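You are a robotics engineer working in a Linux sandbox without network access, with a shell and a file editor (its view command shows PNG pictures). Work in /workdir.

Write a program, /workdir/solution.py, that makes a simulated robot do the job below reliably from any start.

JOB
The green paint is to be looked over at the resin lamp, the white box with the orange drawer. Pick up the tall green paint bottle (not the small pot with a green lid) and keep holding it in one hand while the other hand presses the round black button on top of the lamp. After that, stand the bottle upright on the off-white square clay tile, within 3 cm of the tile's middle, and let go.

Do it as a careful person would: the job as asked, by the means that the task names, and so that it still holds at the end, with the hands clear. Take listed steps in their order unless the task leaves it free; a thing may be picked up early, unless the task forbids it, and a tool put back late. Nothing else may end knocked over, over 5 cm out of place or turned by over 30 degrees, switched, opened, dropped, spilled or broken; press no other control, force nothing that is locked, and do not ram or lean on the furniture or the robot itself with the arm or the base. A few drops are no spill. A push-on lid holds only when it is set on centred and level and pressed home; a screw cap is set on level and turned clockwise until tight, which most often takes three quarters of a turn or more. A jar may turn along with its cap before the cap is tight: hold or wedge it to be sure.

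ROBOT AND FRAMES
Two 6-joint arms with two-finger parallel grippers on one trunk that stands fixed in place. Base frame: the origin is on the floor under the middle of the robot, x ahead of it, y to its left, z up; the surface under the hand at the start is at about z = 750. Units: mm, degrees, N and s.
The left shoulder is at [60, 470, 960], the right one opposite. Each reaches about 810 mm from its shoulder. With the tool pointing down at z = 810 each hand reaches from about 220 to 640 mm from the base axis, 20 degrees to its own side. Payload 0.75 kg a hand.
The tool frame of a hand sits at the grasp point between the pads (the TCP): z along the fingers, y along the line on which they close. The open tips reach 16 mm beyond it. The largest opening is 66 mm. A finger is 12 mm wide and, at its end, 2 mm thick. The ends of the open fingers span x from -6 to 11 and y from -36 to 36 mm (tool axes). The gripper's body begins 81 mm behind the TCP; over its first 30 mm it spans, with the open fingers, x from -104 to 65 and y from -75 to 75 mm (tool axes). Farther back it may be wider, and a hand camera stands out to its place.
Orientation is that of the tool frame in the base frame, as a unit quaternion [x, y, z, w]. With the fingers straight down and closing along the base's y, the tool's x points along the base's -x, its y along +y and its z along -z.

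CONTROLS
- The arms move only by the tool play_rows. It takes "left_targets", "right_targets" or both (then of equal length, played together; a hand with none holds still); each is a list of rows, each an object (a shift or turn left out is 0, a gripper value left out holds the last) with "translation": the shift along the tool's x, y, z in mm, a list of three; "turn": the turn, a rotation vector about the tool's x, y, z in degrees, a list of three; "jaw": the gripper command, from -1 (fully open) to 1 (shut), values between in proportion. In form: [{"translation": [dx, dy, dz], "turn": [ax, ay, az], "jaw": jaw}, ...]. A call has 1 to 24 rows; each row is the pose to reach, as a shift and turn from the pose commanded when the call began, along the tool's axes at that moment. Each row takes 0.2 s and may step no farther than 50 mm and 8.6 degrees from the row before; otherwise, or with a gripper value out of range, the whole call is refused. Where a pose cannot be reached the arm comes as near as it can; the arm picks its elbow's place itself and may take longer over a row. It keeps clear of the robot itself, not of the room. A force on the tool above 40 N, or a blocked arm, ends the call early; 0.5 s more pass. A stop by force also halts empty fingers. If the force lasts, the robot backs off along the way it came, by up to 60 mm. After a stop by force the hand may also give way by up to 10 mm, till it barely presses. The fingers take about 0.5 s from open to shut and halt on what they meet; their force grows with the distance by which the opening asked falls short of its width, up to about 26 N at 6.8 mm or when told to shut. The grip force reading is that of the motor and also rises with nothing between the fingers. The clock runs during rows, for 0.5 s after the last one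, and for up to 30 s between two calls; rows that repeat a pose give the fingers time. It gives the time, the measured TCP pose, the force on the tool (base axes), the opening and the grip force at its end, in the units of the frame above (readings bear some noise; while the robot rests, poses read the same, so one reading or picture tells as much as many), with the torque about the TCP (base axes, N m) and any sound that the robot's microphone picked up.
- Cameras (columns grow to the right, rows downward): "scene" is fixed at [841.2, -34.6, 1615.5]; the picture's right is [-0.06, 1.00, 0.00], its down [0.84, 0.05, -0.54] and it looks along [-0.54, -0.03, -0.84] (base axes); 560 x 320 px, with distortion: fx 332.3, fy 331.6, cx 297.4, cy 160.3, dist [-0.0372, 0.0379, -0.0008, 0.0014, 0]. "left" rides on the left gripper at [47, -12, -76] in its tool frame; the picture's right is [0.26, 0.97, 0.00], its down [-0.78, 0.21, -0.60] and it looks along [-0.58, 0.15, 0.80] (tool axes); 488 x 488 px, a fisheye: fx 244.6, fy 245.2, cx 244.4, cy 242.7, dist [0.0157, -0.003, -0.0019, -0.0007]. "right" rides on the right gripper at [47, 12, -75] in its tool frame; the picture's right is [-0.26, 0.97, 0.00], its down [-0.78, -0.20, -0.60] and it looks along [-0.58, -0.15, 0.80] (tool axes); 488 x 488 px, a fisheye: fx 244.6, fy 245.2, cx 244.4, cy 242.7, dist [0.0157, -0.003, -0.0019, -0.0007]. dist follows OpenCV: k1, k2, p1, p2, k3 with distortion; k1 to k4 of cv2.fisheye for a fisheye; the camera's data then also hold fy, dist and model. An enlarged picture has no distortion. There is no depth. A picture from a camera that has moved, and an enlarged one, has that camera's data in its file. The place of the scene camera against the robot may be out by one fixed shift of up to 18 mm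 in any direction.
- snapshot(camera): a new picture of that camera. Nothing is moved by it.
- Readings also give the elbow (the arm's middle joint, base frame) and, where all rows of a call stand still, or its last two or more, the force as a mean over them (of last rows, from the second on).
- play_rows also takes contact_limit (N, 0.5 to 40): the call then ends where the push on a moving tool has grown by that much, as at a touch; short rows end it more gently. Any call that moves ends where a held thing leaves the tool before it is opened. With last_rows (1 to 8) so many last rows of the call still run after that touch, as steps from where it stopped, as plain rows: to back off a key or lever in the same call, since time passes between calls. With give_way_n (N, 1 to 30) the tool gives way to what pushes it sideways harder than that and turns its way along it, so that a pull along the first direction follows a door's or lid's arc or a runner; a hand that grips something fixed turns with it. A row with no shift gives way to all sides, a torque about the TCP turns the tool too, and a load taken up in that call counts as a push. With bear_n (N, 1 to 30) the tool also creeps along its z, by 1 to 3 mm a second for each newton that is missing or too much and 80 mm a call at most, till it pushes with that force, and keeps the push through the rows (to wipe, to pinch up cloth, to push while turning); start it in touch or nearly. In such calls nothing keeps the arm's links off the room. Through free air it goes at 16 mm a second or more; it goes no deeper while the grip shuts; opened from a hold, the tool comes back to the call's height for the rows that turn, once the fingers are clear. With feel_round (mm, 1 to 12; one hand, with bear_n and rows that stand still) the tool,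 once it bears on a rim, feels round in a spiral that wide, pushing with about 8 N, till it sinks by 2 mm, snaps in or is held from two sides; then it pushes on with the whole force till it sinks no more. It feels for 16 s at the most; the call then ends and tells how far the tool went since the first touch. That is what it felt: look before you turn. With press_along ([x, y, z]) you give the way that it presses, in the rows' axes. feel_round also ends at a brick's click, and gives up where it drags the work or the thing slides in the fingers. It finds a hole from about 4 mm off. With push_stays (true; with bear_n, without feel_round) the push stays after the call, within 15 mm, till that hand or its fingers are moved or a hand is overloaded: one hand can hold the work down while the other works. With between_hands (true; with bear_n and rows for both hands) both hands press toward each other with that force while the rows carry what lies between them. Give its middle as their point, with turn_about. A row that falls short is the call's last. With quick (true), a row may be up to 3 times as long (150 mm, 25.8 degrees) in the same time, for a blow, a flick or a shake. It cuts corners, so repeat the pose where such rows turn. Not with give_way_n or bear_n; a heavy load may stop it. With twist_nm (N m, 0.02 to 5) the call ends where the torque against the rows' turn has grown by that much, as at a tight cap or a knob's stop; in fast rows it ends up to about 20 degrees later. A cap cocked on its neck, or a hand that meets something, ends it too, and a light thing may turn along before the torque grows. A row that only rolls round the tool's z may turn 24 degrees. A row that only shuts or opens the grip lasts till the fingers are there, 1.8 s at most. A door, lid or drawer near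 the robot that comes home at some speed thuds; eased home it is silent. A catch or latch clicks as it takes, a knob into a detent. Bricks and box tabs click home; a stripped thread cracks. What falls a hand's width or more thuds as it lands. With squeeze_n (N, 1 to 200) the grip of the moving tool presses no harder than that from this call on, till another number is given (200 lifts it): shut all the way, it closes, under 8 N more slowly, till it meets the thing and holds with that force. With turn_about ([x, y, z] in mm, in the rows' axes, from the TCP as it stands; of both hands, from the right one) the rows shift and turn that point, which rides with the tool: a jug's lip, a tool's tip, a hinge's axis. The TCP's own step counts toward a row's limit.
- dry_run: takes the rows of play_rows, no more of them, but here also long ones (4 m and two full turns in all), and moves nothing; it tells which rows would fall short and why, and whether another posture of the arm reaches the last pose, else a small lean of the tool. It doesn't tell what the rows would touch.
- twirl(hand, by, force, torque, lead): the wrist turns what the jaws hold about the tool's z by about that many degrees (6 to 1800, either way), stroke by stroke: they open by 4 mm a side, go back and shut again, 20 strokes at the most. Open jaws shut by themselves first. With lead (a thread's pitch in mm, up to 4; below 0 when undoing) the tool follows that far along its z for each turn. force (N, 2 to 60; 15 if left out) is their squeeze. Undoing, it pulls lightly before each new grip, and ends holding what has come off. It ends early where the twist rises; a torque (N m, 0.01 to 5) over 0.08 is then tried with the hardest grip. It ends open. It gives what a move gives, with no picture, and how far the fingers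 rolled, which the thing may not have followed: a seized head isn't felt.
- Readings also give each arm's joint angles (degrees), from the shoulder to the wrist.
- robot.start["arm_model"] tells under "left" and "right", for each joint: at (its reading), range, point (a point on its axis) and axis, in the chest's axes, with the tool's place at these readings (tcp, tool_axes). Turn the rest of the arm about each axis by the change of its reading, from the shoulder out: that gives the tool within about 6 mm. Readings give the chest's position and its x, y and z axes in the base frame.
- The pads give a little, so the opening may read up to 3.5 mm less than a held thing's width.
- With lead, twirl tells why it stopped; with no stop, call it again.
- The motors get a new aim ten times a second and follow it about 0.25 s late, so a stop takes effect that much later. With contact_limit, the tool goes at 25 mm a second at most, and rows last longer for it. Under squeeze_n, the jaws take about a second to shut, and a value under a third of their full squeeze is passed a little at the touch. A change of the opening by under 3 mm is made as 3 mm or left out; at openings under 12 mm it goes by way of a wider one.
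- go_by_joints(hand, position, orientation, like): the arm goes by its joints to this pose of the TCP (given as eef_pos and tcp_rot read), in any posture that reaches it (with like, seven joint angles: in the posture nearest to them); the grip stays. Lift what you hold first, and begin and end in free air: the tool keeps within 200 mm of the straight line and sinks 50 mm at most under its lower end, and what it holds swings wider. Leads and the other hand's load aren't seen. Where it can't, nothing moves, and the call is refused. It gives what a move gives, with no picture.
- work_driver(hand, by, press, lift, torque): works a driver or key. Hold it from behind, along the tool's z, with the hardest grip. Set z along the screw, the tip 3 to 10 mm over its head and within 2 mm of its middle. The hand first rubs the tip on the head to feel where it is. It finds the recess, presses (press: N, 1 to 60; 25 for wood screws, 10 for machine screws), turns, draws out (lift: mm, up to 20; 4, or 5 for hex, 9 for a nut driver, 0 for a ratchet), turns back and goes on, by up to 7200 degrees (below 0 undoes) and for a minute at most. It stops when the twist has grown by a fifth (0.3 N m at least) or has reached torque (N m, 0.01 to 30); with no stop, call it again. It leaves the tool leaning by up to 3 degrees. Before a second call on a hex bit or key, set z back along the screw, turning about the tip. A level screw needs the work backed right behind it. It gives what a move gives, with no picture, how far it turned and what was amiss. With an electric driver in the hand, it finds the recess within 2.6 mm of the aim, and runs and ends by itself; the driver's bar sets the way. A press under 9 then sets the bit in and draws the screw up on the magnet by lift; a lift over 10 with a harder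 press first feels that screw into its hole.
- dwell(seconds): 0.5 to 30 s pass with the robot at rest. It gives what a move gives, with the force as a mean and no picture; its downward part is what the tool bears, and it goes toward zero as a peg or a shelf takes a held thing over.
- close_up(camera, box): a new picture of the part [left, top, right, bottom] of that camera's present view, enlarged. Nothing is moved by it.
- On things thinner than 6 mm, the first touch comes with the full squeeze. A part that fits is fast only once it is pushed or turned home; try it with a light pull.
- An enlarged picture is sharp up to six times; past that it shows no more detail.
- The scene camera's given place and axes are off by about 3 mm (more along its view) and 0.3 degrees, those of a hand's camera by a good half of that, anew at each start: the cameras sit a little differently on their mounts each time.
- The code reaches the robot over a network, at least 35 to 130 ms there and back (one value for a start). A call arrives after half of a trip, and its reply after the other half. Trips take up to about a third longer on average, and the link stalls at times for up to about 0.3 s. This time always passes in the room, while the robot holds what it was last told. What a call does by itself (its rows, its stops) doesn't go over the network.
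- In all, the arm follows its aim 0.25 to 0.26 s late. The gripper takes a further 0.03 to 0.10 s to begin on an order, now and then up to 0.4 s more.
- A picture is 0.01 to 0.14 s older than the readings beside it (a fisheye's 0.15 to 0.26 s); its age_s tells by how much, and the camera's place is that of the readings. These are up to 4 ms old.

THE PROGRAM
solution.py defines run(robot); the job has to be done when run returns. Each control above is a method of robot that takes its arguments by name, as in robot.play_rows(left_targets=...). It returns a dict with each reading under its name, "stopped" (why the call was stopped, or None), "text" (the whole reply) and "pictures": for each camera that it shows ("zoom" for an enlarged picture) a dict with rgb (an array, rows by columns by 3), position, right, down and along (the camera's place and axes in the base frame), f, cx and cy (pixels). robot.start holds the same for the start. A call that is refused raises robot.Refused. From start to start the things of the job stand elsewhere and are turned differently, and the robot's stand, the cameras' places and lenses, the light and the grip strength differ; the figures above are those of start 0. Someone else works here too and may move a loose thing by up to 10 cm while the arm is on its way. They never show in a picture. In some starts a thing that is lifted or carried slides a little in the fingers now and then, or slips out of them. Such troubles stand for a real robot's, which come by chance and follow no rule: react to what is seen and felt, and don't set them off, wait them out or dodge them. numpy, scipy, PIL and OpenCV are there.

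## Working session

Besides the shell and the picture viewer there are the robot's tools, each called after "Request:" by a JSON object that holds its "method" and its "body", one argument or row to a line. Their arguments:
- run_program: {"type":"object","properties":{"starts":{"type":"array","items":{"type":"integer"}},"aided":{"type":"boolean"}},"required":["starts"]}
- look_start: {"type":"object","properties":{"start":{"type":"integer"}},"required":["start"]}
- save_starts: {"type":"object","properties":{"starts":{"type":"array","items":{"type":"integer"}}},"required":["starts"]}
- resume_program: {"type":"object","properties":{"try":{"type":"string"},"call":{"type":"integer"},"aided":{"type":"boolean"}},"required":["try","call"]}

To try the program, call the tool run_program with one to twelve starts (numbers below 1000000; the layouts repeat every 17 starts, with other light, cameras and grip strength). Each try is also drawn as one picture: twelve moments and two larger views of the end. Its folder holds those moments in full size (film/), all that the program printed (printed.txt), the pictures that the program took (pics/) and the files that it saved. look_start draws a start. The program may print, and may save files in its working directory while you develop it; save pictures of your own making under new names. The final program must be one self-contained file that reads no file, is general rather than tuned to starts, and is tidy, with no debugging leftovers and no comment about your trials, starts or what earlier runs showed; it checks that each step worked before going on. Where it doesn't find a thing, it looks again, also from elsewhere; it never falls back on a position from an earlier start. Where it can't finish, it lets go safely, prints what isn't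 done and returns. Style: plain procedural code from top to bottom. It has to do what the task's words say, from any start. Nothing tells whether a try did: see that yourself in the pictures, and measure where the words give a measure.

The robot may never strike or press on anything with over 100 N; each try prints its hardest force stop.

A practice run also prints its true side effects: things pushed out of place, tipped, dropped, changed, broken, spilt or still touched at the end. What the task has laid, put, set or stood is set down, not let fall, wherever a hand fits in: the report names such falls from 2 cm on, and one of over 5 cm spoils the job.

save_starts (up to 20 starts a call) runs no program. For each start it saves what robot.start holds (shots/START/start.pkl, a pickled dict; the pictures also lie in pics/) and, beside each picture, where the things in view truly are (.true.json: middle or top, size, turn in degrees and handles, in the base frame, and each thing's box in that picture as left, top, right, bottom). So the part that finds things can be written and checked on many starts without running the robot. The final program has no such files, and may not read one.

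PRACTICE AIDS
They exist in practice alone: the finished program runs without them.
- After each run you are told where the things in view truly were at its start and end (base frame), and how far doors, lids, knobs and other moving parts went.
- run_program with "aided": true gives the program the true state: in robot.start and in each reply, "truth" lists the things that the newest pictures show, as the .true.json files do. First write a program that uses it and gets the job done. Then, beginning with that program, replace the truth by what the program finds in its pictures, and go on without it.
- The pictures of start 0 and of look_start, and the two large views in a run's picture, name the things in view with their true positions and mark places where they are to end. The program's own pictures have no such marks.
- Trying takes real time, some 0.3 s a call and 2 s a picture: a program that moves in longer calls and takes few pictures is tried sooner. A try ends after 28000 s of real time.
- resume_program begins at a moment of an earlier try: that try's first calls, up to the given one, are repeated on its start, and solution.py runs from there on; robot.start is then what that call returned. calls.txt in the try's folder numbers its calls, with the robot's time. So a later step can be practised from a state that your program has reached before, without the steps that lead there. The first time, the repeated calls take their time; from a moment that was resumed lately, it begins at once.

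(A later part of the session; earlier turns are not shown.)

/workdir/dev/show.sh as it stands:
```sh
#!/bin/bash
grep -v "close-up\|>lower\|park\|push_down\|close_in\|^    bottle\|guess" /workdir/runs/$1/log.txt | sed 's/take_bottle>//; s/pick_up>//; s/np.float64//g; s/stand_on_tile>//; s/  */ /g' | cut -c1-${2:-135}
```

Request:
{"method": "run_program", "body": {
  "starts": [15,1,34,6,4,7,8,9,11,12,16,13]
}}

```text
start 15: the program ran to its end; ended at 80 s after 65 calls; force stops 0; side effects: none; picture: runs/012_start15/film.png
truly, at the start (base frame, mm): acrylic paint bottle middle [340.0, -193.0, 799.0], turned -14.0 degrees; resin lamp button middle [685.0, -180.0, 843.0], slid to -0.0 (shut 0.0, open 2.0); dry clay tile middle [239.0, -75.0, 754.0], turned 126.0 degrees; lid middle [340.0, -193.0, 846.0], turned -14.0 degrees; clay roller crank middle [616.0, -493.0, 874.0], turned to 0.0 degrees (shut 0.0, open 360.0); back roller middle [644.0, -445.0, 855.0], turned to 0.0 degrees (shut 0.0, open 360.0); pink polymer clay slab middle [510.0, -270.0, 754.0], turned -84.0 degrees; clay disc middle [511.0, 20.0, 754.0], turned -90.0 degrees; clay disc middle [510.0, 90.0, 754.0], turned -90.0 degrees; rinsing cup middle [575.0, -28.0, 788.0], turned -90.0 degrees; sponge middle [635.0, -265.0, 766.0]; yellow clay ball middle [616.0, 50.0, 763.0]
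truly, at the end (base frame, mm): acrylic paint bottle middle [240.0, -82.0, 807.0], turned -54.0 degrees; resin lamp button middle [685.0, -180.0, 843.0], slid to -0.0 (shut 0.0, open 2.0); dry clay tile middle [239.0, -75.0, 754.0], turned 126.0 degrees; lid middle [241.0, -82.0, 854.0], turned -54.0 degrees; clay disc middle [511.0, 20.0, 754.0], turned -90.0 degrees; clay disc middle [510.0, 90.0, 754.0], turned -90.0 degrees; rinsing cup middle [575.0, -28.0, 788.0], turned -90.0 degrees; clay roller crank middle [616.0, -493.0, 874.0], turned to 0.0 degrees (shut 0.0, open 360.0); back roller middle [644.0, -445.0, 855.0], turned to 0.0 degrees (shut 0.0, open 360.0); yellow clay ball middle [616.0, 50.0, 763.0]; pink polymer clay slab middle [510.0, -270.0, 754.0], turned -84.0 degrees
truly, parts that move: resin lamp button slides from 0 (shut) to 2 (open) mm: -0 at the start, -0 to 1.5 on the way, -0 at the end; clay roller crank turns from 0 (shut) to 360 (open) degrees: 0 at the start, 0 to 0 on the way, 0 at the end; back roller turns from 0 (shut) to 360 (open) degrees: 0 at the start, 0 to 0 on the way, 0 at the end; resin lamp drawer slides from 0 (shut) to 100 (open) mm: 0 at the start, 0 to 0 on the way, 0 at the end
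Done.

start 1: the program ran to its end; ended at 86 s after 71 calls; force stops 0; side effects: none; picture: runs/012_start1/film.png
truly, at the start (base frame, mm): acrylic paint bottle middle [287.0, -180.0, 799.0], turned 161.0 degrees; resin lamp button middle [685.0, -180.0, 843.0], slid to -0.0 (shut 0.0, open 2.0); dry clay tile middle [405.0, 31.0, 754.0], turned 52.0 degrees; lid middle [287.0, -180.0, 846.0], turned 161.0 degrees; clay roller crank middle [616.0, -493.0, 874.0], turned to 0.0 degrees (shut 0.0, open 360.0); clay disc middle [511.0, 20.0, 754.0], turned -90.0 degrees; clay disc middle [510.0, 90.0, 754.0], turned -90.0 degrees; back roller middle [644.0, -445.0, 855.0], turned to 0.0 degrees (shut 0.0, open 360.0); rinsing cup middle [575.0, -28.0, 788.0], turned -90.0 degrees; pink polymer clay slab middle [510.0, -270.0, 754.0], turned -84.0 degrees; yellow clay ball middle [616.0, 50.0, 763.0]; sponge middle [635.0, -265.0, 766.0]; green paint pot lid middle [699.0, 69.0, 779.0], turned -90.0 degrees; green paint pot middle [699.0, 69.0, 765.0], turned -90.0 degrees; red paint pot lid middle [688.0, 192.0, 779.0], turned -90.0 degrees; resin pot lid middle [722.0, 9.0, 779.0], turned -90.0 degrees
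truly, at the end (base frame, mm): acrylic paint bottle middle [409.0, 23.0, 807.0], turned 174.0 degrees; resin lamp button middle [685.0, -180.0, 843.0], slid to -0.0 (shut 0.0, open 2.0); dry clay tile middle [405.0, 31.0, 754.0], turned 53.0 degrees; lid middle [410.0, 23.0, 854.0], turned 174.0 degrees; clay disc middle [510.0, 90.0, 754.0], turned -90.0 degrees; clay disc middle [511.0, 20.0, 754.0], turned -90.0 degrees; rinsing cup middle [575.0, -28.0, 788.0], turned -90.0 degrees; yellow clay ball middle [616.0, 50.0, 763.0]; clay roller crank middle [616.0, -493.0, 874.0], turned to 0.0 degrees (shut 0.0, open 360.0); green paint pot lid middle [699.0, 69.0, 779.0], turned -90.0 degrees; red paint pot lid middle [688.0, 192.0, 779.0], turned -90.0 degrees; green paint pot middle [699.0, 69.0, 765.0], turned -90.0 degrees; back roller middle [644.0, -445.0, 855.0], turned to 0.0 degrees (shut 0.0, open 360.0); red paint pot middle [688.0, 192.0, 765.0], turned -90.0 degrees; resin pot lid middle [722.0, 9.0, 779.0], turned -90.0 degrees; blue paint pot lid middle [728.0, 138.0, 779.0], turned -90.0 degrees
truly, parts that move: resin lamp button slides from 0 (shut) to 2 (open) mm: -0 at the start, -0 to 1.5 on the way, -0 at the end; clay roller crank turns from 0 (shut) to 360 (open) degrees: 0 at the start, 0 to 0 on the way, 0 at the end; back roller turns from 0 (shut) to 360 (open) degrees: 0 at the start, 0 to 0 on the way, 0 at the end; resin lamp drawer slides from 0 (shut) to 100 (open) mm: 0 at the start, 0 to 0 on the way, 0 at the end
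Done.

start 34: the program ran to its end; ended at 236 s after 226 calls; force stops 0; side effects: none; picture: runs/012_start34/film.png
truly, at the start (base frame, mm): acrylic paint bottle middle [287.0, -163.0, 799.0], turned -135.0 degrees; resin lamp button middle [685.0, -130.0, 843.0], slid to -0.0 (shut 0.0, open 2.0); dry clay tile middle [395.0, 61.0, 754.0], turned -158.0 degrees; lid middle [287.0, -163.0, 846.0], turned -135.0 degrees; clay roller crank middle [616.0, -443.0, 874.0], turned to 0.0 degrees (shut 0.0, open 360.0); clay disc middle [511.0, 70.0, 754.0], turned -90.0 degrees; back roller middle [644.0, -395.0, 855.0], turned to 0.0 degrees (shut 0.0, open 360.0); clay disc middle [510.0, 140.0, 754.0], turned -90.0 degrees; pink polymer clay slab middle [510.0, -220.0, 754.0], turned -84.0 degrees; rinsing cup middle [575.0, 22.0, 788.0], turned -90.0 degrees
truly, at the end (base frame, mm): acrylic paint bottle middle [400.0, 57.0, 807.0], turned 103.0 degrees; resin lamp button middle [685.0, -130.0, 843.0], slid to -0.0 (shut 0.0, open 2.0); dry clay tile middle [395.0, 60.0, 754.0], turned -158.0 degrees; lid middle [401.0, 57.0, 854.0], turned 103.0 degrees; clay disc middle [510.0, 140.0, 754.0], turned -90.0 degrees; clay disc middle [511.0, 70.0, 754.0], turned -90.0 degrees; rinsing cup middle [575.0, 22.0, 788.0], turned -90.0 degrees; yellow clay ball middle [616.0, 100.0, 763.0]; clay roller crank middle [616.0, -443.0, 874.0], turned to 0.0 degrees (shut 0.0, open 360.0); back roller middle [644.0, -395.0, 855.0], turned to 0.0 degrees (shut 0.0, open 360.0); red paint pot lid middle [688.0, 242.0, 779.0], turned -90.0 degrees; ribbed modelling tool middle [562.0, 423.0, 754.0], turned -160.0 degrees; green paint pot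 lid middle [699.0, 119.0, 779.0], turned -90.0 degrees; red paint pot middle [688.0, 242.0, 765.0], turned -90.0 degrees; green paint pot middle [699.0, 119.0, 765.0], turned -90.0 degrees; blue paint pot lid middle [728.0, 188.0, 779.0], turned -90.0 degrees
truly, parts that move: resin lamp button slides from 0 (shut) to 2 (open) mm: -0 at the start, -0 to 1.5 on the way, -0 at the end; clay roller crank turns from 0 (shut) to 360 (open) degrees: 0 at the start, 0 to 0 on the way, 0 at the end; back roller turns from 0 (shut) to 360 (open) degrees: 0 at the start, 0 to 0 on the way, 0 at the end; pink booklet cover turns from 0 (shut) to 178 (open) degrees: -0 at the start, -0 to -0 on the way, -0 at the end; resin lamp drawer slides from 0 (shut) to 100 (open) mm: 0 at the start, 0 to 0 on the way, 0 at the end
pick_up>move>nudge l 49.0 [ 283.5 -169.3  859.7] lag [0. 0.  STOP stopped in row 6 (left hand): the held thing left the tool; the commanded pose is now the
take_bottle>pick_up>move l 94.8 [286.1 -98.2 805.7] lag [0.  STOP stopped in row 15 (left hand): the held thing left the tool; the commanded pose is now the
Done.

start 6: the program ran to its end; ended at 84 s after 67 calls; force stops 0; side effects: none; picture: runs/012_start6/film.png
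truly, at the start (base frame, mm): acrylic paint bottle middle [361.0, -162.0, 799.0], turned -8.0 degrees; resin lamp button middle [635.0, -130.0, 843.0], slid to -0.0 (shut 0.0, open 2.0); dry clay tile middle [279.0, -69.0, 754.0], turned -128.0 degrees; clay roller crank middle [566.0, -443.0, 874.0], turned to 0.0 degrees (shut 0.0, open 360.0); back roller middle [594.0, -395.0, 855.0], turned to 0.0 degrees (shut 0.0, open 360.0); lid middle [361.0, -162.0, 846.0], turned -8.0 degrees; clay disc middle [461.0, 71.0, 754.0], turned -90.0 degrees; rinsing cup middle [525.0, 22.0, 788.0], turned -90.0 degrees; clay disc middle [460.0, 141.0, 754.0], turned -90.0 degrees; pink polymer clay slab middle [460.0, -220.0, 754.0], turned -84.0 degrees; yellow clay ball middle [566.0, 100.0, 763.0]; sponge middle [585.0, -215.0, 766.0]; green paint pot lid middle [649.0, 119.0, 779.0], turned -90.0 degrees; resin lamp drawer middle [633.0, -80.0, 774.0], slid to 0.0 (shut 0.0, open 100.0); green paint pot middle [649.0, 119.0, 765.0], turned -90.0 degrees; resin pot lid middle [672.0, 59.0, 779.0], turned -90.0 degrees
truly, at the end (base frame, mm): acrylic paint bottle middle [277.0, -75.0, 807.0], turned -23.0 degrees; resin lamp button middle [635.0, -130.0, 843.0], slid to -0.0 (shut 0.0, open 2.0); dry clay tile middle [279.0, -70.0, 754.0], turned -128.0 degrees; lid middle [278.0, -75.0, 854.0], turned -23.0 degrees; clay disc middle [461.0, 71.0, 754.0], turned -90.0 degrees; rinsing cup middle [525.0, 22.0, 788.0], turned -90.0 degrees; clay disc middle [460.0, 141.0, 754.0], turned -90.0 degrees; clay roller crank middle [566.0, -443.0, 874.0], turned to 0.0 degrees (shut 0.0, open 360.0); back roller middle [594.0, -395.0, 855.0], turned to 0.0 degrees (shut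 0.0, open 360.0); yellow clay ball middle [566.0, 100.0, 763.0]; pink polymer clay slab middle [460.0, -220.0, 754.0], turned -84.0 degrees; resin lamp drawer middle [633.0, -80.0, 774.0], slid to 0.0 (shut 0.0, open 100.0); green paint pot lid middle [649.0, 119.0, 779.0], turned -90.0 degrees; sponge middle [585.0, -215.0, 766.0]; green paint pot middle [649.0, 119.0, 765.0], turned -90.0 degrees; resin lamp middle [670.0, -80.0, 795.0], turned -90.0 degrees
truly, parts that move: resin lamp button slides from 0 (shut) to 2 (open) mm: -0 at the start, -0 to 1.5 on the way, -0 at the end; clay roller crank turns from 0 (shut) to 360 (open) degrees: 0 at the start, 0 to 0 on the way, 0 at the end; back roller turns from 0 (shut) to 360 (open) degrees: 0 at the start, 0 to 0 on the way, 0 at the end; resin lamp drawer slides from 0 (shut) to 100 (open) mm: 0 at the start, 0 to 0 on the way, 0 at the end
Done.

start 4: the program ran to its end; ended at 84 s after 66 calls; force stops 0; side effects: none; picture: runs/012_start4/film.png
truly, at the start (base frame, mm): acrylic paint bottle middle [355.0, -69.0, 799.0], turned -1.0 degrees; resin lamp button middle [685.0, -130.0, 843.0], slid to -0.0 (shut 0.0, open 2.0); dry clay tile middle [408.0, 52.0, 754.0], turned 49.0 degrees; lid middle [355.0, -69.0, 846.0], turned -1.0 degrees; clay disc middle [510.0, 140.0, 754.0], turned -90.0 degrees; clay disc middle [511.0, 70.0, 754.0], turned -90.0 degrees; rinsing cup middle [575.0, 22.0, 788.0], turned -90.0 degrees; yellow clay ball middle [616.0, 100.0, 763.0]; pink polymer clay slab middle [510.0, -220.0, 754.0], turned -84.0 degrees; green paint pot lid middle [699.0, 119.0, 779.0], turned -90.0 degrees; red paint pot lid middle [688.0, 242.0, 779.0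], turned -90.0 degrees; green paint pot middle [699.0, 119.0, 765.0], turned -90.0 degrees
truly, at the end (base frame, mm): acrylic paint bottle middle [411.0, 47.0, 807.0], turned 15.0 degrees; resin lamp button middle [685.0, -130.0, 843.0], slid to -0.0 (shut 0.0, open 2.0); dry clay tile middle [408.0, 52.0, 754.0], turned 50.0 degrees; lid middle [411.0, 47.0, 854.0], turned 15.0 degrees; clay disc middle [510.0, 140.0, 754.0], turned -90.0 degrees; clay disc middle [511.0, 70.0, 754.0], turned -90.0 degrees; rinsing cup middle [575.0, 22.0, 788.0], turned -90.0 degrees; yellow clay ball middle [616.0, 100.0, 763.0]; clay roller crank middle [616.0, -443.0, 874.0], turned to 0.0 degrees (shut 0.0, open 360.0); green paint pot lid middle [699.0, 119.0, 779.0], turned -90.0 degrees; red paint pot lid middle [688.0, 242.0, 779.0], turned -90.0 degrees; green paint pot middle [699.0, 119.0, 765.0], turned -90.0 degrees; red paint pot middle [688.0, 242.0, 765.0], turned -90.0 degrees; resin pot lid middle [722.0, 59.0, 779.0], turned -90.0 degrees; blue paint pot lid middle [728.0, 188.0, 779.0], turned -90.0 degrees; ribbed modelling tool middle [562.0, 423.0, 754.0], turned -160.0 degrees
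truly, parts that move: resin lamp button slides from 0 (shut) to 2 (open) mm: -0 at the start, -0 to 1.5 on the way, -0 at the end; clay roller crank turns from 0 (shut) to 360 (open) degrees: 0 at the start, 0 to 0 on the way, 0 at the end; resin lamp drawer slides from 0 (shut) to 100 (open) mm: 0 at the start, 0 to 0 on the way, 0 at the end
Done.

start 7: the program ran to its end; ended at 83 s after 65 calls; force stops 0; side effects: none; picture: runs/012_start7/film.png
truly, at the start (base frame, mm): acrylic paint bottle middle [417.0, 25.0, 799.0], turned -4.0 degrees; resin lamp button middle [685.0, -130.0, 843.0], slid to -0.0 (shut 0.0, open 2.0); dry clay tile middle [309.0, 113.0, 754.0], turned 77.0 degrees; lid middle [417.0, 25.0, 846.0], turned -4.0 degrees; clay disc middle [510.0, 140.0, 754.0], turned -90.0 degrees; clay disc middle [511.0, 70.0, 754.0], turned -90.0 degrees; pink polymer clay slab middle [510.0, -220.0, 754.0], turned -84.0 degrees; rinsing cup middle [575.0, 22.0, 788.0], turned -90.0 degrees; yellow clay ball middle [616.0, 100.0, 763.0]
truly, at the end (base frame, mm): acrylic paint bottle middle [314.0, 104.0, 807.0], turned -8.0 degrees; resin lamp button middle [685.0, -130.0, 843.0], slid to -0.0 (shut 0.0, open 2.0); dry clay tile middle [309.0, 113.0, 754.0], turned 77.0 degrees; lid middle [314.0, 104.0, 854.0], turned -8.0 degrees; clay disc middle [510.0, 140.0, 754.0], turned -90.0 degrees; clay disc middle [511.0, 70.0, 754.0], turned -90.0 degrees; clay roller crank middle [616.0, -443.0, 874.0], turned to 0.0 degrees (shut 0.0, open 360.0); rinsing cup middle [575.0, 22.0, 788.0], turned -90.0 degrees; yellow clay ball middle [616.0, 100.0, 763.0]; back roller middle [644.0, -395.0, 855.0], turned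 to 0.0 degrees (shut 0.0, open 360.0); ribbed modelling tool middle [562.0, 423.0, 754.0], turned -160.0 degrees; pink polymer clay slab middle [510.0, -220.0, 754.0], turned -84.0 degrees; red paint pot lid middle [688.0, 242.0, 779.0], turned -90.0 degrees; red paint pot middle [688.0, 242.0, 765.0], turned -90.0 degrees; green paint pot lid middle [699.0, 119.0, 779.0], turned -90.0 degrees; green paint pot middle [699.0, 119.0, 765.0], turned -90.0 degrees
truly, parts that move: resin lamp button slides from 0 (shut) to 2 (open) mm: -0 at the start, -0 to 1.5 on the way, -0 at the end; clay roller crank turns from 0 (shut) to 360 (open) degrees: 0 at the start, 0 to 0 on the way, 0 at the end; back roller turns from 0 (shut) to 360 (open) degrees: 0 at the start, 0 to 0 on the way, 0 at the end; resin lamp drawer slides from 0 (shut) to 100 (open) mm: 0 at the start, 0 to 0 on the way, 0 at the end
Done.

start 8: the program ran to its end; ended at 82 s after 66 calls; force stops 0; side effects: none; picture: runs/012_start8/film.png
truly, at the start (base frame, mm): acrylic paint bottle middle [311.0, -121.0, 799.0], turned -22.0 degrees; resin lamp button middle [685.0, -180.0, 843.0], slid to -0.0 (shut 0.0, open 2.0); dry clay tile middle [411.0, 10.0, 754.0], turned 38.0 degrees; lid middle [311.0, -121.0, 846.0], turned -22.0 degrees; clay disc middle [511.0, 20.0, 754.0], turned -90.0 degrees; clay disc middle [510.0, 90.0, 754.0], turned -90.0 degrees; rinsing cup middle [575.0, -28.0, 788.0], turned -90.0 degrees; pink polymer clay slab middle [510.0, -270.0, 754.0], turned -84.0 degrees; yellow clay ball middle [616.0, 50.0, 763.0]; green paint pot lid middle [699.0, 69.0, 779.0], turned -90.0 degrees; clay roller crank middle [616.0, -493.0, 874.0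], turned to 0.0 degrees (shut 0.0, open 360.0); sponge middle [635.0, -265.0, 766.0]; back roller middle [644.0, -445.0, 855.0], turned to 0.0 degrees (shut 0.0, open 360.0); green paint pot middle [699.0, 69.0, 765.0], turned -90.0 degrees; red paint pot lid middle [688.0, 192.0, 779.0], turned -90.0 degrees; resin pot lid middle [722.0, 9.0, 779.0], turned -90.0 degrees
truly, at the end (base frame, mm): acrylic paint bottle middle [415.0, 5.0, 807.0], turned -7.0 degrees; resin lamp button middle [685.0, -180.0, 843.0], slid to -0.0 (shut 0.0, open 2.0); dry clay tile middle [411.0, 10.0, 754.0], turned 38.0 degrees; lid middle [415.0, 5.0, 854.0], turned -7.0 degrees; clay disc middle [510.0, 90.0, 754.0], turned -90.0 degrees; clay disc middle [511.0, 20.0, 754.0], turned -90.0 degrees; rinsing cup middle [575.0, -28.0, 788.0], turned -90.0 degrees; yellow clay ball middle [616.0, 50.0, 763.0]; clay roller crank middle [616.0, -493.0, 874.0], turned to 0.0 degrees (shut 0.0, open 360.0); green paint pot lid middle [699.0, 69.0, 779.0], turned -90.0 degrees; red paint pot lid middle [688.0, 192.0, 779.0], turned -90.0 degrees; green paint pot middle [699.0, 69.0, 765.0], turned -90.0 degrees; red paint pot middle [688.0, 192.0, 765.0], turned -90.0 degrees; back roller middle [644.0, -445.0, 855.0], turned to 0.0 degrees (shut 0.0, open 360.0); ribbed modelling tool middle [562.0, 373.0, 754.0], turned -160.0 degrees; blue paint pot lid middle [728.0, 138.0, 779.0], turned -90.0 degrees
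truly, parts that move: resin lamp button slides from 0 (shut) to 2 (open) mm: -0 at the start, -0 to 1.5 on the way, -0 at the end; clay roller crank turns from 0 (shut) to 360 (open) degrees: 0 at the start, 0 to 0 on the way, 0 at the end; back roller turns from 0 (shut) to 360 (open) degrees: 0 at the start, 0 to 0 on the way, 0 at the end; resin lamp drawer slides from 0 (shut) to 100 (open) mm: 0 at the start, 0 to 0 on the way, 0 at the end
Done.

start 9: the program ran to its end; ended at 81 s after 67 calls; force stops 0; side effects: none; picture: runs/012_start9/film.png
truly, at the start (base frame, mm): acrylic paint bottle middle [306.0, -25.0, 799.0], turned 126.0 degrees; resin lamp button middle [685.0, -130.0, 843.0], slid to -0.0 (shut 0.0, open 2.0); dry clay tile middle [252.0, 74.0, 754.0], turned 63.0 degrees; lid middle [306.0, -25.0, 846.0], turned 126.0 degrees; clay disc middle [510.0, 140.0, 754.0], turned -90.0 degrees; clay disc middle [511.0, 70.0, 754.0], turned -90.0 degrees; rinsing cup middle [575.0, 22.0, 788.0], turned -90.0 degrees; yellow clay ball middle [616.0, 100.0, 763.0]; pink polymer clay slab middle [510.0, -220.0, 754.0], turned -84.0 degrees; green paint pot lid middle [699.0, 119.0, 779.0], turned -90.0 degrees; red paint pot lid middle [688.0, 242.0, 779.0], turned -90.0 degrees; green paint pot middle [699.0, 119.0, 765.0], turned -90.0 degrees
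truly, at the end (base frame, mm): acrylic paint bottle middle [253.0, 66.0, 807.0], turned 99.0 degrees; resin lamp button middle [685.0, -130.0, 843.0], slid to -0.0 (shut 0.0, open 2.0); dry clay tile middle [253.0, 74.0, 754.0], turned 63.0 degrees; lid middle [253.0, 65.0, 854.0], turned 99.0 degrees; clay disc middle [510.0, 140.0, 754.0], turned -90.0 degrees; clay disc middle [511.0, 70.0, 754.0], turned -90.0 degrees; clay roller crank middle [616.0, -443.0, 874.0], turned to 0.0 degrees (shut 0.0, open 360.0); rinsing cup middle [575.0, 22.0, 788.0], turned -90.0 degrees; back roller middle [644.0, -395.0, 855.0], turned to 0.0 degrees (shut 0.0, open 360.0); yellow clay ball middle [616.0, 100.0, 763.0]; pink polymer clay slab middle [510.0, -220.0, 754.0], turned -84.0 degrees; ribbed modelling tool middle [562.0, 423.0, 754.0], turned -160.0 degrees; green paint pot lid middle [699.0, 119.0, 779.0], turned -90.0 degrees; red paint pot lid middle [688.0, 242.0, 779.0], turned -90.0 degrees
truly, parts that move: resin lamp button slides from 0 (shut) to 2 (open) mm: -0 at the start, -0 to 1.5 on the way, -0 at the end; clay roller crank turns from 0 (shut) to 360 (open) degrees: 0 at the start, 0 to 0 on the way, 0 at the end; back roller turns from 0 (shut) to 360 (open) degrees: 0 at the start, 0 to 0 on the way, 0 at the end; resin lamp drawer slides from 0 (shut) to 100 (open) mm: 0 at the start, 0 to 0 on the way, 0 at the end
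Done.

start 11: the program ran to its end; ended at 81 s after 64 calls; force stops 1, the hardest at 40 N; side effects: none; picture: runs/012_start11/film.png
truly, at the start (base frame, mm): acrylic paint bottle middle [316.0, -67.0, 799.0], turned 45.0 degrees; resin lamp button middle [685.0, -180.0, 843.0], slid to -0.0 (shut 0.0, open 2.0); dry clay tile middle [369.0, 47.0, 754.0], turned -50.0 degrees; lid middle [316.0, -67.0, 846.0], turned 45.0 degrees; clay disc middle [510.0, 90.0, 754.0], turned -90.0 degrees; clay disc middle [511.0, 20.0, 754.0], turned -90.0 degrees; pink polymer clay slab middle [510.0, -270.0, 754.0], turned -84.0 degrees; rinsing cup middle [575.0, -28.0, 788.0], turned -90.0 degrees; yellow clay ball middle [616.0, 50.0, 763.0]; sponge middle [635.0, -265.0, 766.0]; back roller middle [644.0, -445.0, 855.0], turned to 0.0 degrees (shut 0.0, open 360.0); clay roller crank middle [616.0, -493.0, 874.0], turned to 0.0 degrees (shut 0.0, open 360.0); green paint pot lid middle [699.0, 69.0, 779.0], turned -90.0 degrees; resin lamp drawer middle [683.0, -130.0, 774.0], slid to 0.0 (shut 0.0, open 100.0); red paint pot lid middle [688.0, 192.0, 779.0], turned -90.0 degrees; green paint pot middle [699.0, 69.0, 765.0], turned -90.0 degrees
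truly, at the end (base frame, mm): acrylic paint bottle middle [369.0, 42.0, 807.0], turned 57.0 degrees; resin lamp button middle [682.0, -176.0, 843.0], slid to -0.0 (shut 0.0, open 2.0); dry clay tile middle [369.0, 47.0, 754.0], turned -50.0 degrees; lid middle [369.0, 41.0, 854.0], turned 57.0 degrees; clay disc middle [510.0, 90.0, 754.0], turned -90.0 degrees; clay disc middle [511.0, 20.0, 754.0], turned -90.0 degrees; rinsing cup middle [575.0, -28.0, 788.0], turned -90.0 degrees; yellow clay ball middle [616.0, 50.0, 763.0]; clay roller crank middle [616.0, -493.0, 874.0], turned to 0.0 degrees (shut 0.0, open 360.0); ribbed modelling tool middle [562.0, 373.0, 754.0], turned -160.0 degrees; back roller middle [644.0, -445.0, 855.0], turned to 0.0 degrees (shut 0.0, open 360.0); red paint pot lid middle [688.0, 192.0, 779.0], turned -90.0 degrees; red paint pot middle [688.0, 192.0, 765.0], turned -90.0 degrees; green paint pot lid middle [699.0, 69.0, 779.0], turned -90.0 degrees; green paint pot middle [699.0, 69.0, 765.0], turned -90.0 degrees; pink polymer clay slab middle [510.0, -270.0, 754.0], turned -84.0 degrees
truly, parts that move: resin lamp button slides from 0 (shut) to 2 (open) mm: -0 at the start, -0 to 1.5 on the way, -0 at the end; back roller turns from 0 (shut) to 360 (open) degrees: 0 at the start, 0 to 0 on the way, 0 at the end; clay roller crank turns from 0 (shut) to 360 (open) degrees: 0 at the start, 0 to 0 on the way, 0 at the end; resin lamp drawer slides from 0 (shut) to 100 (open) mm: 0 at the start, 0 to 0 on the way, 0 at the end
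press_button r 46.3 [ 683.4 -181.7  861. ] lag [0. 0. 0.] F  STOP stopped in row 3 (right hand): the force on the tool passed its limit at 40 N (the reading
Done.

start 12: the program ran to its end; ended at 78 s after 67 calls; force stops 0; side effects: none; picture: runs/012_start12/film.png
truly, at the start (base frame, mm): acrylic paint bottle middle [314.0, -155.0, 799.0], turned 43.0 degrees; resin lamp button middle [685.0, -130.0, 843.0], slid to -0.0 (shut 0.0, open 2.0); dry clay tile middle [310.0, -26.0, 754.0], turned 18.0 degrees; lid middle [314.0, -155.0, 846.0], turned 43.0 degrees; clay disc middle [511.0, 70.0, 754.0], turned -90.0 degrees; rinsing cup middle [575.0, 22.0, 788.0], turned -90.0 degrees; clay disc middle [510.0, 140.0, 754.0], turned -90.0 degrees; yellow clay ball middle [616.0, 100.0, 763.0]; pink polymer clay slab middle [510.0, -220.0, 754.0], turned -84.0 degrees; clay roller crank middle [616.0, -443.0, 874.0], turned to 0.0 degrees (shut 0.0, open 360.0); back roller middle [644.0, -395.0, 855.0], turned to 0.0 degrees (shut 0.0, open 360.0); resin lamp drawer middle [683.0, -80.0, 774.0], slid to 0.0 (shut 0.0, open 100.0); green paint pot lid middle [699.0, 119.0, 779.0], turned -90.0 degrees; green paint pot middle [699.0, 119.0, 765.0], turned -90.0 degrees; resin pot lid middle [722.0, 59.0, 779.0], turned -90.0 degrees; resin lamp middle [720.0, -80.0, 795.0], turned -90.0 degrees
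truly, at the end (base frame, mm): acrylic paint bottle middle [308.0, -33.0, 807.0], turned 37.0 degrees; resin lamp button middle [685.0, -130.0, 843.0], slid to -0.0 (shut 0.0, open 2.0); dry clay tile middle [310.0, -26.0, 754.0], turned 18.0 degrees; lid middle [308.0, -33.0, 854.0], turned 37.0 degrees; clay disc middle [511.0, 70.0, 754.0], turned -90.0 degrees; clay disc middle [510.0, 140.0, 754.0], turned -90.0 degrees; rinsing cup middle [575.0, 22.0, 788.0], turned -90.0 degrees; clay roller crank middle [616.0, -443.0, 874.0], turned to 0.0 degrees (shut 0.0, open 360.0); pink polymer clay slab middle [510.0, -220.0, 754.0], turned -84.0 degrees; yellow clay ball middle [616.0, 100.0, 763.0]; back roller middle [644.0, -395.0, 855.0], turned to 0.0 degrees (shut 0.0, open 360.0); resin lamp drawer middle [683.0, -80.0, 774.0], slid to 0.0 (shut 0.0, open 100.0); sponge middle [635.0, -215.0, 766.0]; green paint pot lid middle [699.0, 119.0, 779.0], turned -90.0 degrees; green paint pot middle [699.0, 119.0, 765.0], turned -90.0 degrees; resin pot lid middle [722.0, 59.0, 779.0], turned -90.0 degrees
truly, parts that move: resin lamp button slides from 0 (shut) to 2 (open) mm: -0 at the start, -0 to 1.5 on the way, -0 at the end; clay roller crank turns from 0 (shut) to 360 (open) degrees: 0 at the start, 0 to 0 on the way, 0 at the end; back roller turns from 0 (shut) to 360 (open) degrees: 0 at the start, 0 to 0 on the way, 0 at the end; resin lamp drawer slides from 0 (shut) to 100 (open) mm: 0 at the start, 0 to 0 on the way, 0 at the end
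Done.

start 16: the program ran to its end; ended at 78 s after 64 calls; force stops 0; side effects: none; picture: runs/012_start16/film.png
truly, at the start (base frame, mm): acrylic paint bottle middle [347.0, -117.0, 799.0], turned 148.0 degrees; resin lamp button middle [685.0, -130.0, 843.0], slid to -0.0 (shut 0.0, open 2.0); dry clay tile middle [420.0, 81.0, 754.0], turned -66.0 degrees; lid middle [347.0, -117.0, 846.0], turned 148.0 degrees; pink polymer clay slab middle [510.0, -220.0, 754.0], turned -84.0 degrees; clay disc middle [511.0, 70.0, 754.0], turned -90.0 degrees; clay disc middle [510.0, 140.0, 754.0], turned -90.0 degrees; clay roller crank middle [616.0, -443.0, 874.0], turned to 0.0 degrees (shut 0.0, open 360.0); back roller middle [644.0, -395.0, 855.0], turned to 0.0 degrees (shut 0.0, open 360.0); sponge middle [635.0, -215.0, 766.0]; rinsing cup middle [575.0, 22.0, 788.0], turned -90.0 degrees; yellow clay ball middle [616.0, 100.0, 763.0]; resin lamp drawer middle [683.0, -80.0, 774.0], slid to 0.0 (shut 0.0, open 100.0)
truly, at the end (base frame, mm): acrylic paint bottle middle [422.0, 75.0, 807.0], turned 165.0 degrees; resin lamp button middle [685.0, -130.0, 843.0], slid to -0.0 (shut 0.0, open 2.0); dry clay tile middle [420.0, 81.0, 754.0], turned -66.0 degrees; lid middle [422.0, 75.0, 854.0], turned 165.0 degrees; clay disc middle [510.0, 140.0, 754.0], turned -90.0 degrees; clay disc middle [511.0, 70.0, 754.0], turned -90.0 degrees; rinsing cup middle [575.0, 22.0, 788.0], turned -90.0 degrees; yellow clay ball middle [616.0, 100.0, 763.0]; clay roller crank middle [616.0, -443.0, 874.0], turned to 0.0 degrees (shut 0.0, open 360.0); red paint pot lid middle [688.0, 242.0, 779.0], turned -90.0 degrees; green paint pot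 lid middle [699.0, 119.0, 779.0], turned -90.0 degrees; red paint pot middle [688.0, 242.0, 765.0], turned -90.0 degrees; green paint pot middle [699.0, 119.0, 765.0], turned -90.0 degrees; ribbed modelling tool middle [562.0, 423.0, 754.0], turned -160.0 degrees; back roller middle [644.0, -395.0, 855.0], turned to 0.0 degrees (shut 0.0, open 360.0); blue paint pot lid middle [728.0, 188.0, 779.0], turned -90.0 degrees
truly, parts that move: resin lamp button slides from 0 (shut) to 2 (open) mm: -0 at the start, -0 to 1.5 on the way, -0 at the end; clay roller crank turns from 0 (shut) to 360 (open) degrees: 0 at the start, 0 to 0 on the way, 0 at the end; back roller turns from 0 (shut) to 360 (open) degrees: 0 at the start, 0 to 0 on the way, 0 at the end; resin lamp drawer slides from 0 (shut) to 100 (open) mm: 0 at the start, 0 to 0 on the way, 0 at the end
Done.

start 13: the program ran to its end; ended at 82 s after 67 calls; force stops 0; side effects: none; picture: runs/012_start13/film.png
truly, at the start (base frame, mm): acrylic paint bottle middle [351.0, -139.0, 799.0], turned -93.0 degrees; resin lamp button middle [685.0, -130.0, 843.0], slid to -0.0 (shut 0.0, open 2.0); dry clay tile middle [241.0, 25.0, 754.0], turned -22.0 degrees; lid middle [351.0, -139.0, 846.0], turned -93.0 degrees; pink polymer clay slab middle [510.0, -220.0, 754.0], turned -84.0 degrees; clay roller crank middle [616.0, -443.0, 874.0], turned to 0.0 degrees (shut 0.0, open 360.0); back roller middle [644.0, -395.0, 855.0], turned to 0.0 degrees (shut 0.0, open 360.0); sponge middle [635.0, -215.0, 766.0]; clay disc middle [511.0, 70.0, 754.0], turned -90.0 degrees; clay disc middle [510.0, 140.0, 754.0], turned -90.0 degrees; rinsing cup middle [575.0, 22.0, 788.0],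 turned -90.0 degrees; resin lamp drawer middle [683.0, -80.0, 774.0], slid to 0.0 (shut 0.0, open 100.0); resin lamp middle [720.0, -80.0, 795.0], turned -90.0 degrees
truly, at the end (base frame, mm): acrylic paint bottle middle [242.0, 19.0, 807.0], turned -123.0 degrees; resin lamp button middle [685.0, -130.0, 843.0], slid to -0.0 (shut 0.0, open 2.0); dry clay tile middle [241.0, 25.0, 754.0], turned -22.0 degrees; lid middle [241.0, 19.0, 854.0], turned -123.0 degrees; clay disc middle [511.0, 70.0, 754.0], turned -90.0 degrees; clay disc middle [510.0, 140.0, 754.0], turned -90.0 degrees; clay roller crank middle [616.0, -443.0, 874.0], turned to 0.0 degrees (shut 0.0, open 360.0); rinsing cup middle [575.0, 22.0, 788.0], turned -90.0 degrees; back roller middle [644.0, -395.0, 855.0], turned to 0.0 degrees (shut 0.0, open 360.0); yellow clay ball middle [616.0, 100.0, 763.0]; pink polymer clay slab middle [510.0, -220.0, 754.0], turned -84.0 degrees
truly, parts that move: resin lamp button slides from 0 (shut) to 2 (open) mm: -0 at the start, -0 to 1.5 on the way, -0 at the end; clay roller crank turns from 0 (shut) to 360 (open) degrees: 0 at the start, 0 to 0 on the way, 0 at the end; back roller turns from 0 (shut) to 360 (open) degrees: 0 at the start, 0 to 0 on the way, 0 at the end; resin lamp drawer slides from 0 (shut) to 100 (open) mm: 0 at the start, 0 to 0 on the way, 0 at the end
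Done.
```

```bash
cd /workdir && grep -n "press_button\|push_down\|button" runs/012_start11/log.txt | sed 's/  */ /g' | cut -c1-230; echo; grep -n "press_button\|push_down\|button" runs/012_start8/log.txt | sed 's/  */ /g' | cut -c1-230
```

```text
1: guess spot_button [ 666.4 -180.5 840. ] axis [-1.2 -0.6] 0.91 1.0 
22:press_button>move r 31.4 [ 623.9 -200.2 958.1] lag [ 1.9 1. -1. ] F [-10 -5 1] w 32.0 J [25 30 75 0 32 0] 
23: guess spot_button [ 690.8 -178. 836.3] axis [0.6 0.6] 0.9 1.0 
24:press_button>nudge r 34.4 [ 664.1 -186.3 907.4] lag [ 3.3 -2.8 0.1] F [-14 -6 1] w 32.0 J [25 42 63 0 32 -1] 
25: button [ 687.5 -176.9 838.8] axis [0.9 1. ] 0.95 1.0 tool [26.8 -1.7 67.9]
26:press_button>nudge r 36.2 [ 683. -179.9 889.2] lag [ 2.3 -2.5 -0.2] F [-26 -11 0] w 32.0 J [24 48 56 0 33 -1] 
27: button [ 687.1 -177.5 838.9] axis [1. 1.3] 0.96 1.0 tool [30. 0.5 40.7]
28:press_button>push_down r 37.4 [ 684.5 -179.3 888.6] lag [-0.1 -3.2 -5.6] F [5 3 5] w 32.0 J [24 48 56 0 32 -1] 
29:press_button>push_down r 38.3 [ 682.4 -180.1 881.6] lag [ 0.1 -3. -4.6] F [7 4 5] w 32.0 J [24 48 57 0 31 -1] 
30:press_button>push_down r 39.4 [ 682. -180.7 876.9] lag [-0. -2.4 -5.9] F [2 2 5] w 32.0 J [24 48 58 0 30 -1] 
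31:press_button>push_down r 40.4 [ 682.2 -180.5 873.1] lag [-0.4 -2.1 -6.1] F [2 2 5] w 32.0 J [24 49 58 0 30 -1] 
32:press_button>push_down r 41.3 [ 682.7 -180.5 870.3] lag [-1.2 -1.9 -7.3] F [6 4 5] w 32.0 J [24 49 58 0 29 -1] 
33:press_button>push_down r 42.3 [ 682.6 -180.7 866.5] lag [-1.8 -1.4 -7.5] F [6 2 5] w 32.0 J [24 49 58 0 29 -1] 
34:press_button>push_down r 43.3 [ 682.2 -180.9 860.9] lag [-2. -0.8 -5.9] F [-1 -1 5] w 32.0 J [24 50 59 0 28 -1] 
35:press_button>push_down r 44.2 [ 683.1 -180.4 859.4] lag [-3.3 -0.7 -8.4] F [0 0 6] w 32.0 J [24 50 59 0 28 -1] heard: click
36:press_button>push_down r 45.2 [ 684.1 -180. 858.9] lag [ -5.3 -0.9 -11.9] F [10 2 7] w 32.0 J [24 50 59 0 27 -1] 
37:press_button r 46.3 [ 683.4 -181.7 861. ] lag [0. 0. 0.] F [2 0 1] w 32.0 J [24 50 59 0 28 -1] STOP stopped in row 3 (right hand): the force on the tool passed its limit at 40 N (the reading

1: guess spot_button [ 680.6 -191.2 840. ] axis [-0.5 -0.8] 0.94 1.0 
22:press_button>move r 30.4 [ 635.7 -212.3 954.7] lag [2.2 2.8 2.3] F [-17 -9 0] w 32.1 J [24 31 75 0 30 0] 
23: guess spot_button [ 691.3 -175.3 831.9] axis [0.9 0.1] 0.92 1.0 
24:press_button>nudge r 33.5 [ 666.3 -186.8 904. ] lag [1.1 2.5 2.1] F [-20 -11 0] w 32.1 J [25 42 65 -1 28 1] 
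25: button [ 686.9 -177. 837.4] axis [1.5 0.4] 0.95 1.0 tool [29.7 0.6 63.8]
26:press_button>nudge r 35.4 [ 681.6 -179. 887.7] lag [0.3 1.9 1.8] F [-22 -13 0] w 32.1 J [25 47 60 -1 28 1] 
27: button [ 684.4 -177.5 839.2] axis [2.1 0.5] 0.95 1.0 tool [31.6 0.2 36.9]
28:press_button>push_down r 36.6 [ 682.4 -178.3 886.2] lag [-2.7 0.3 -2.7] F [8 3 6] w 32.1 J [25 47 60 -1 27 2] 
29:press_button>push_down r 37.6 [ 678.7 -179.5 877. ] lag [-1.8 0.2 0.5] F [10 4 3] w 32.1 J [25 47 62 -1 25 2] 
30:press_button>push_down r 38.6 [ 678.3 -179.8 874.7] lag [-1.7 0. -1.2] F [11 3 2] w 32.1 J [25 47 62 -1 25 2] 
31:press_button>push_down r 39.6 [ 678.2 -179.5 873.9] lag [-1.5 -0.6 -4.4] F [6 3 4] w 32.1 J [25 47 63 -1 24 2] 
32:press_button>push_down r 40.6 [ 678.7 -179.2 870.9] lag [-1.9 -1.4 -5.4] F [6 3 6] w 32.1 J [25 47 63 -1 24 2] 
33:press_button>push_down r 41.6 [ 678.4 -179.4 866.8] lag [-1.8 -1.9 -5.3] F [7 3 4] w 32.1 J [25 47 63 -1 23 2] 
34:press_button>push_down r 42.6 [ 677.8 -179.8 863.8] lag [-1.2 -2. -6.3] F [5 2 5] w 32.1 J [25 48 63 -1 23 2] 
35:press_button>push_down r 43.6 [ 678.1 -179.7 861.2] lag [-1.1 -2.4 -7.7] F [5 4 7] w 32.1 J [25 48 64 -1 22 2] 
36:press_button>push_down r 44.7 [ 678.5 -179.3 859.7] lag [ -1.3 -3.1 -10.2] F [3 2 7] w 32.1 J [25 48 64 -1 22 2] heard: click
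37:press_button>push_down r 45.7 [ 679.9 -179.1 859.6] lag [ -2.8 -4. -14.1] F [0 1 7] w 32.1 J [25 48 64 -1 21 2] 
38:press_button r 47.3 [ 676.7 -180.4 910. ] lag [ 3.2 1.3 29.6] F [-5 -2 -9] w 32.1 J [25 45 57 -1 35 1] 
```

```bash
cd /workdir && dev/show.sh 012_start34 150
```

```text
search>travel>move r 23.3 [ 418.7 -230.2 1079.7] lag [1.3 0.2 0.3] F [-16 -10 -11] w 66.0 J [33 14 66 0 98 14] 
take left {'left': (0.0), 'right': (0.75)}
set_jaw l 29.2 [ 228.9 253.3 1093.1] lag [ 1.1 -3.3 -3.1] F [-1 4 -2] w 66.0 J [ 57 -20 105 -7 87 47] 
travel>move l 33.9 [297.8 -43.6 900.2] lag [ 1.8 -2.2 -4.2] F [-9 11 3] w 66.0 J [ 55 27 97 68 31 -92] 
set_jaw l 42.5 [ 283.7 -169.3 791.5] lag [-0.8 -2.4 -2.9] F [-8 17 7] w 32.0 J [ 64 56 64 60 26 -81] 
move l 47.1 [ 282.1 -166. 837.7] lag [ 1.6 -3.3 23.8] F [ 7 -14 -10] w 32.0 J [ 64 51 64 48 30 -68] 
move>nudge l 49.0 [ 283.5 -169.3 859.7] lag [0. 0. 0.] F [-1 4 1] w 0.0 J [ 64 49 64 48 30 -68] STOP stopped in row 6 (left hand): the held thing left
 held None
set_jaw l 50.5 [ 283.8 -168.9 859.2] lag [-0.3 -0.4 0.5] F [-1 4 0] w 65.8 J [ 64 49 64 48 30 -67] 
withdraw>move l 53.0 [289.2 -94.4 924.3] lag [ 0.6 1. 15.2] F [ 9 -17 -4] w 65.8 J [ 59 31 83 51 33 -73] 
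search>travel>move r 73.4 [ 418.5 -230.4 1076.4] lag [1.5 0.4 3.6] F [-13 -9 -7] w 65.8 J [33 15 66 0 98 13] 
take left {'left': (0.0), 'right': (2.0)}
set_jaw l 77.7 [ 228. 251.9 1091.7] lag [ 2. -1.9 -1.7] F [-1 4 -4] w 65.8 J [ 57 -20 105 -6 87 47] 
by joints: every row is in reach
travel l 79.9 [ 318.8 150.3 1086. ] lag [ 1.2 -0.3 5.7] F [-11 13 -10] w 65.8 J [ 51 11 70 0 98 150] 
travel>move l 83.1 [285.4 -39.2 886.1] lag [-0.9 -3.2 4.9] F [0 2 4] w 65.8 J [ 63 28 88 13 36 154] 
set_jaw l 90.7 [ 290.6 -107.2 770.8] lag [ 1.6 -6.2 9.2] F [-8 19 4] w 33.0 J [ 66 50 71 14 29 150] 
move l 94.8 [286.1 -98.2 805.7] lag [0. 0. 0.] F [ 1 -4 0] w 0.0 J [ 66 46 71 12 37 153] STOP stopped in row 15 (left hand): the held thing left the t
 held None
set_jaw l 96.4 [285.7 -98.8 805.9] lag [ 0.4 0.6 -0.2] F [ 3 -7 0] w 66.0 J [ 66 46 71 12 36 153] 
withdraw>move l 98.8 [277.7 -55.4 898.4] lag [ 1.8 1.6 11.6] F [ 7 -16 -5] w 66.0 J [ 64 30 80 11 44 153] 
search>travel>move r 119.3 [ 420.1 -230.8 1073.6] lag [-0.1 0.8 6.4] F [-16 -10 -10] w 66.0 J [33 15 66 0 98 13] 
take left {'left': (1.1123923790991128), 'right': (2.0)}
set_jaw l 123.7 [ 227.3 252.1 1092.3] lag [ 2.7 -2.1 -2.3] F [-1 4 -4] w 66.0 J [ 57 -21 105 -7 87 47] 
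by joints: every row is in reach
travel l 125.9 [ 319.2 150.6 1086.7] lag [ 0.8 -0.6 5.6] F [-11 13 -10] w 66.0 J [ 51 11 70 0 99 151] 
travel>move l 129.1 [280.7 -29.6 881.8] lag [-0.1 -2.7 4.1] F [0 1 5] w 66.0 J [ 62 25 96 21 26 147] 
set_jaw l 136.8 [ 288.8 -107. 772.5] lag [ 0.5 -4.7 8.3] F [-2 6 5] w 33.0 J [ 66 49 77 21 20 144] 
move l 140.8 [284.5 -97.4 805.4] lag [ 4.3 -9.6 37.1] F [ 0 0 -10] w 33.0 J [ 66 44 77 15 28 150] 
move>nudge l 143.6 [ 289.4 -108.6 842. ] lag [ 3.7 -8. 37.6] F [ 2 -4 -7] w 33.0 J [ 66 41 75 15 29 150] 
 held [ 293.2 -157.5 835.6] axis [-6.4 56.9] 0.89 1.0 tool [36.8 2.4 33. ]
by joints: left hand would fall short: row 6, 7, 8, 9, 10, 11, 12, 13, 14, 15, 16, 17, 18, 19, 20, 21 (row 6: joint 6 at its end (1 is at the shoulder
travel>rise>move l 145.5 [ 286.9 -102.1 872.3] lag [ 2.5 -6.5 37.7] F [ -1 1 -10] w 33.0 J [ 66 39 72 11 38 155] 
rise>move>nudge l 146.9 [ 290.5 -110.1 910.3] lag [ 1.4 -5. 37.4] F [ 4 -11 -5] w 33.0 J [ 65 36 71 11 38 155] 
travel l 150.4 [317.8 151.8 893.9] lag [ 2.2 -1.8 16.4] F [ 10 -13 -2] w 33.0 J [ 51 18 98 0 66 -43] 
travel>move l 153.8 [ 290.1 -143.6 856.8] lag [ 1.7 -6.1 12. ] F [-7 15 5] w 33.0 J [ 61 45 75 75 28 -92] 
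press_button>move r 159.2 [ 646.3 -150.5 939.3] lag [ 2.4 3.8 15.7] F [-14 -9 1] w 33.0 J [28 36 77 0 8 1] 
press_button>move>nudge r 160.4 [ 648.8 -146.9 945.8] lag [ 2.3 4. 24.9] F [-11 -5 -1] w 33.0 J [28 36 77 2 7 -2] 
press_button>nudge r 162.7 [ 660.2 -144.8 916.8] lag [ 4.1 1.7 15.3] F [-17 -6 3] w 33.0 J [28 40 76 9 2 -9] 
 button [ 691. -129.9 837.9] axis [1. 0.7] 0.94 1.0 tool [52. -1.8 68.5]
press_button>nudge r 164.9 [ 681.3 -134.8 886.4] lag [ 3.9 1.2 14.8] F [-20 -7 2] w 33.0 J [ 28 48 68 9 3 -10] 
 button [ 693.1 -128.5 836.9] axis [1.4 1. ] 0.93 1.0 tool [36.6 0.3 36. ]
press_button r 176.7 [ 680.2 -137.2 893.3] lag [ 3.8 3.8 43.7] F [ 1 0 -7] w 33.0 J [28 47 65 3 11 -3] 
rise>move>nudge r 179.6 [ 682.3 -137.4 969.1] lag [ 0.4 2.5 45.4] F [ 0 0 -7] w 33.0 J [27 42 59 2 22 -1] 
 held [ 291. -150.3 805.7] axis [ 1.7 -7.1] 0.86 1.0 tool [37.9 1.7 31.8]
view_tile>travel>move l 191.4 [311.9 150.7 825.5] lag [ 1.8 -2.5 14.6] F [ 7 -7 -11] w 33.0 J [ 31 25 135 114 51 -160] 
 held [314.7 140.5 777.5] axis [1.6 0.2] 0.86 0.99 tool [37.1 2. 32.2]
 tile None
search>travel>move r 203.9 [ 421.6 -231.3 1073.4] lag [-1.6 1.3 6.6] F [-17 -10 -10] w 33.0 J [33 16 66 0 99 13] 
 held [314.2 140.9 779.3] axis [1.8 0.4] 0.85 0.99 tool [37.2 2.3 32.4]
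view_tile>travel>move l 212.1 [291. 160.6 828.4] lag [ 0.5 -2.4 12.2] F [ 7 -3 -12] w 33.0 J [ 32 22 140 115 51 -162] 
 held [294.2 151.1 780.2] axis [ 1.1 -0.2] 0.86 0.99 tool [37. 2.2 32.5]
 tile [392. 44.4 743.6] axis [-1.3 1.4] 0.97 0.9 tool [ 13. 92.5 148.9]
bring_down>move l 217.2 [383.6 58. 839.7] lag [ 2.9 -4.5 8. ] F [-6 9 3] w 33.0 J [ 40 30 114 117 35 -144] 
 held [388.4 49.6 791.5] axis [ 0.2 -0.2] 0.87 0.99 tool [36.9 2.2 32.5]
 tile [393.5 55.1 743.1] axis [-1.5 0.8] 0.98 0.8 tool [80.8 7.6 53.4]
bring_down>nudge l 219.2 [388.9 61.3 819.3] lag [ 2.3 -2.3 5.9] F [-3 1 6] w 33.0 J [ 40 33 114 122 36 -150] 
 held [394.1 52.7 771.1] axis [-0.4 0.4] 0.89 0.99 tool [36.8 1.9 32.7]
 tile [391.6 54.8 744.4] axis [-1.5 -0.2] 0.98 0.92 tool [61. -0.7 43.9]
 held [393. 53.9 755.3] axis [-0.6 0.4] 0.88 0.99 tool [37.2 2.1 31.3]
 tile [390.8 54. 745.1] axis [-1.6 -0.8] 0.97 0.78 tool [46.3 -0.3 35.8]
stands_on [-2.4 0.7 10.1] 1.6
let_go l 229.3 [387.8 61.9 803. ] lag [-0.7 -0.6 1.2] F [-4 5 5] w 33.0 J [ 40 37 114 127 39 -156] 
let_go>set_jaw l 230.3 [387.1 63. 800.5] lag [-0. -1.7 3.7] F [0 1 3] w 66.0 J [ 40 37 114 127 39 -155] 
let_go>withdraw>move l 232.9 [358.6 163.7 861.5] lag [ 2.3 0.1 13.7] F [ 8 -7 -9] w 66.0 J [ 28 17 133 111 42 -148] 
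 end bottle [390.6 55.6 753.5] axis [-0.5 -2.1] 0.89 1.0 
 end tile [389.2 51.8 740.8] axis [-0.9 -0.5] 0.97 0.72 
stands_on [ 2.8 3.1 12.7] 1.6
rise>move l 235.6 [356.6 165.3 951.3] lag [ 2. -1.6 18.7] F [-1 0 -9] w 66.0 J [ 28 1 129 85 38 -114] 
Done.
```

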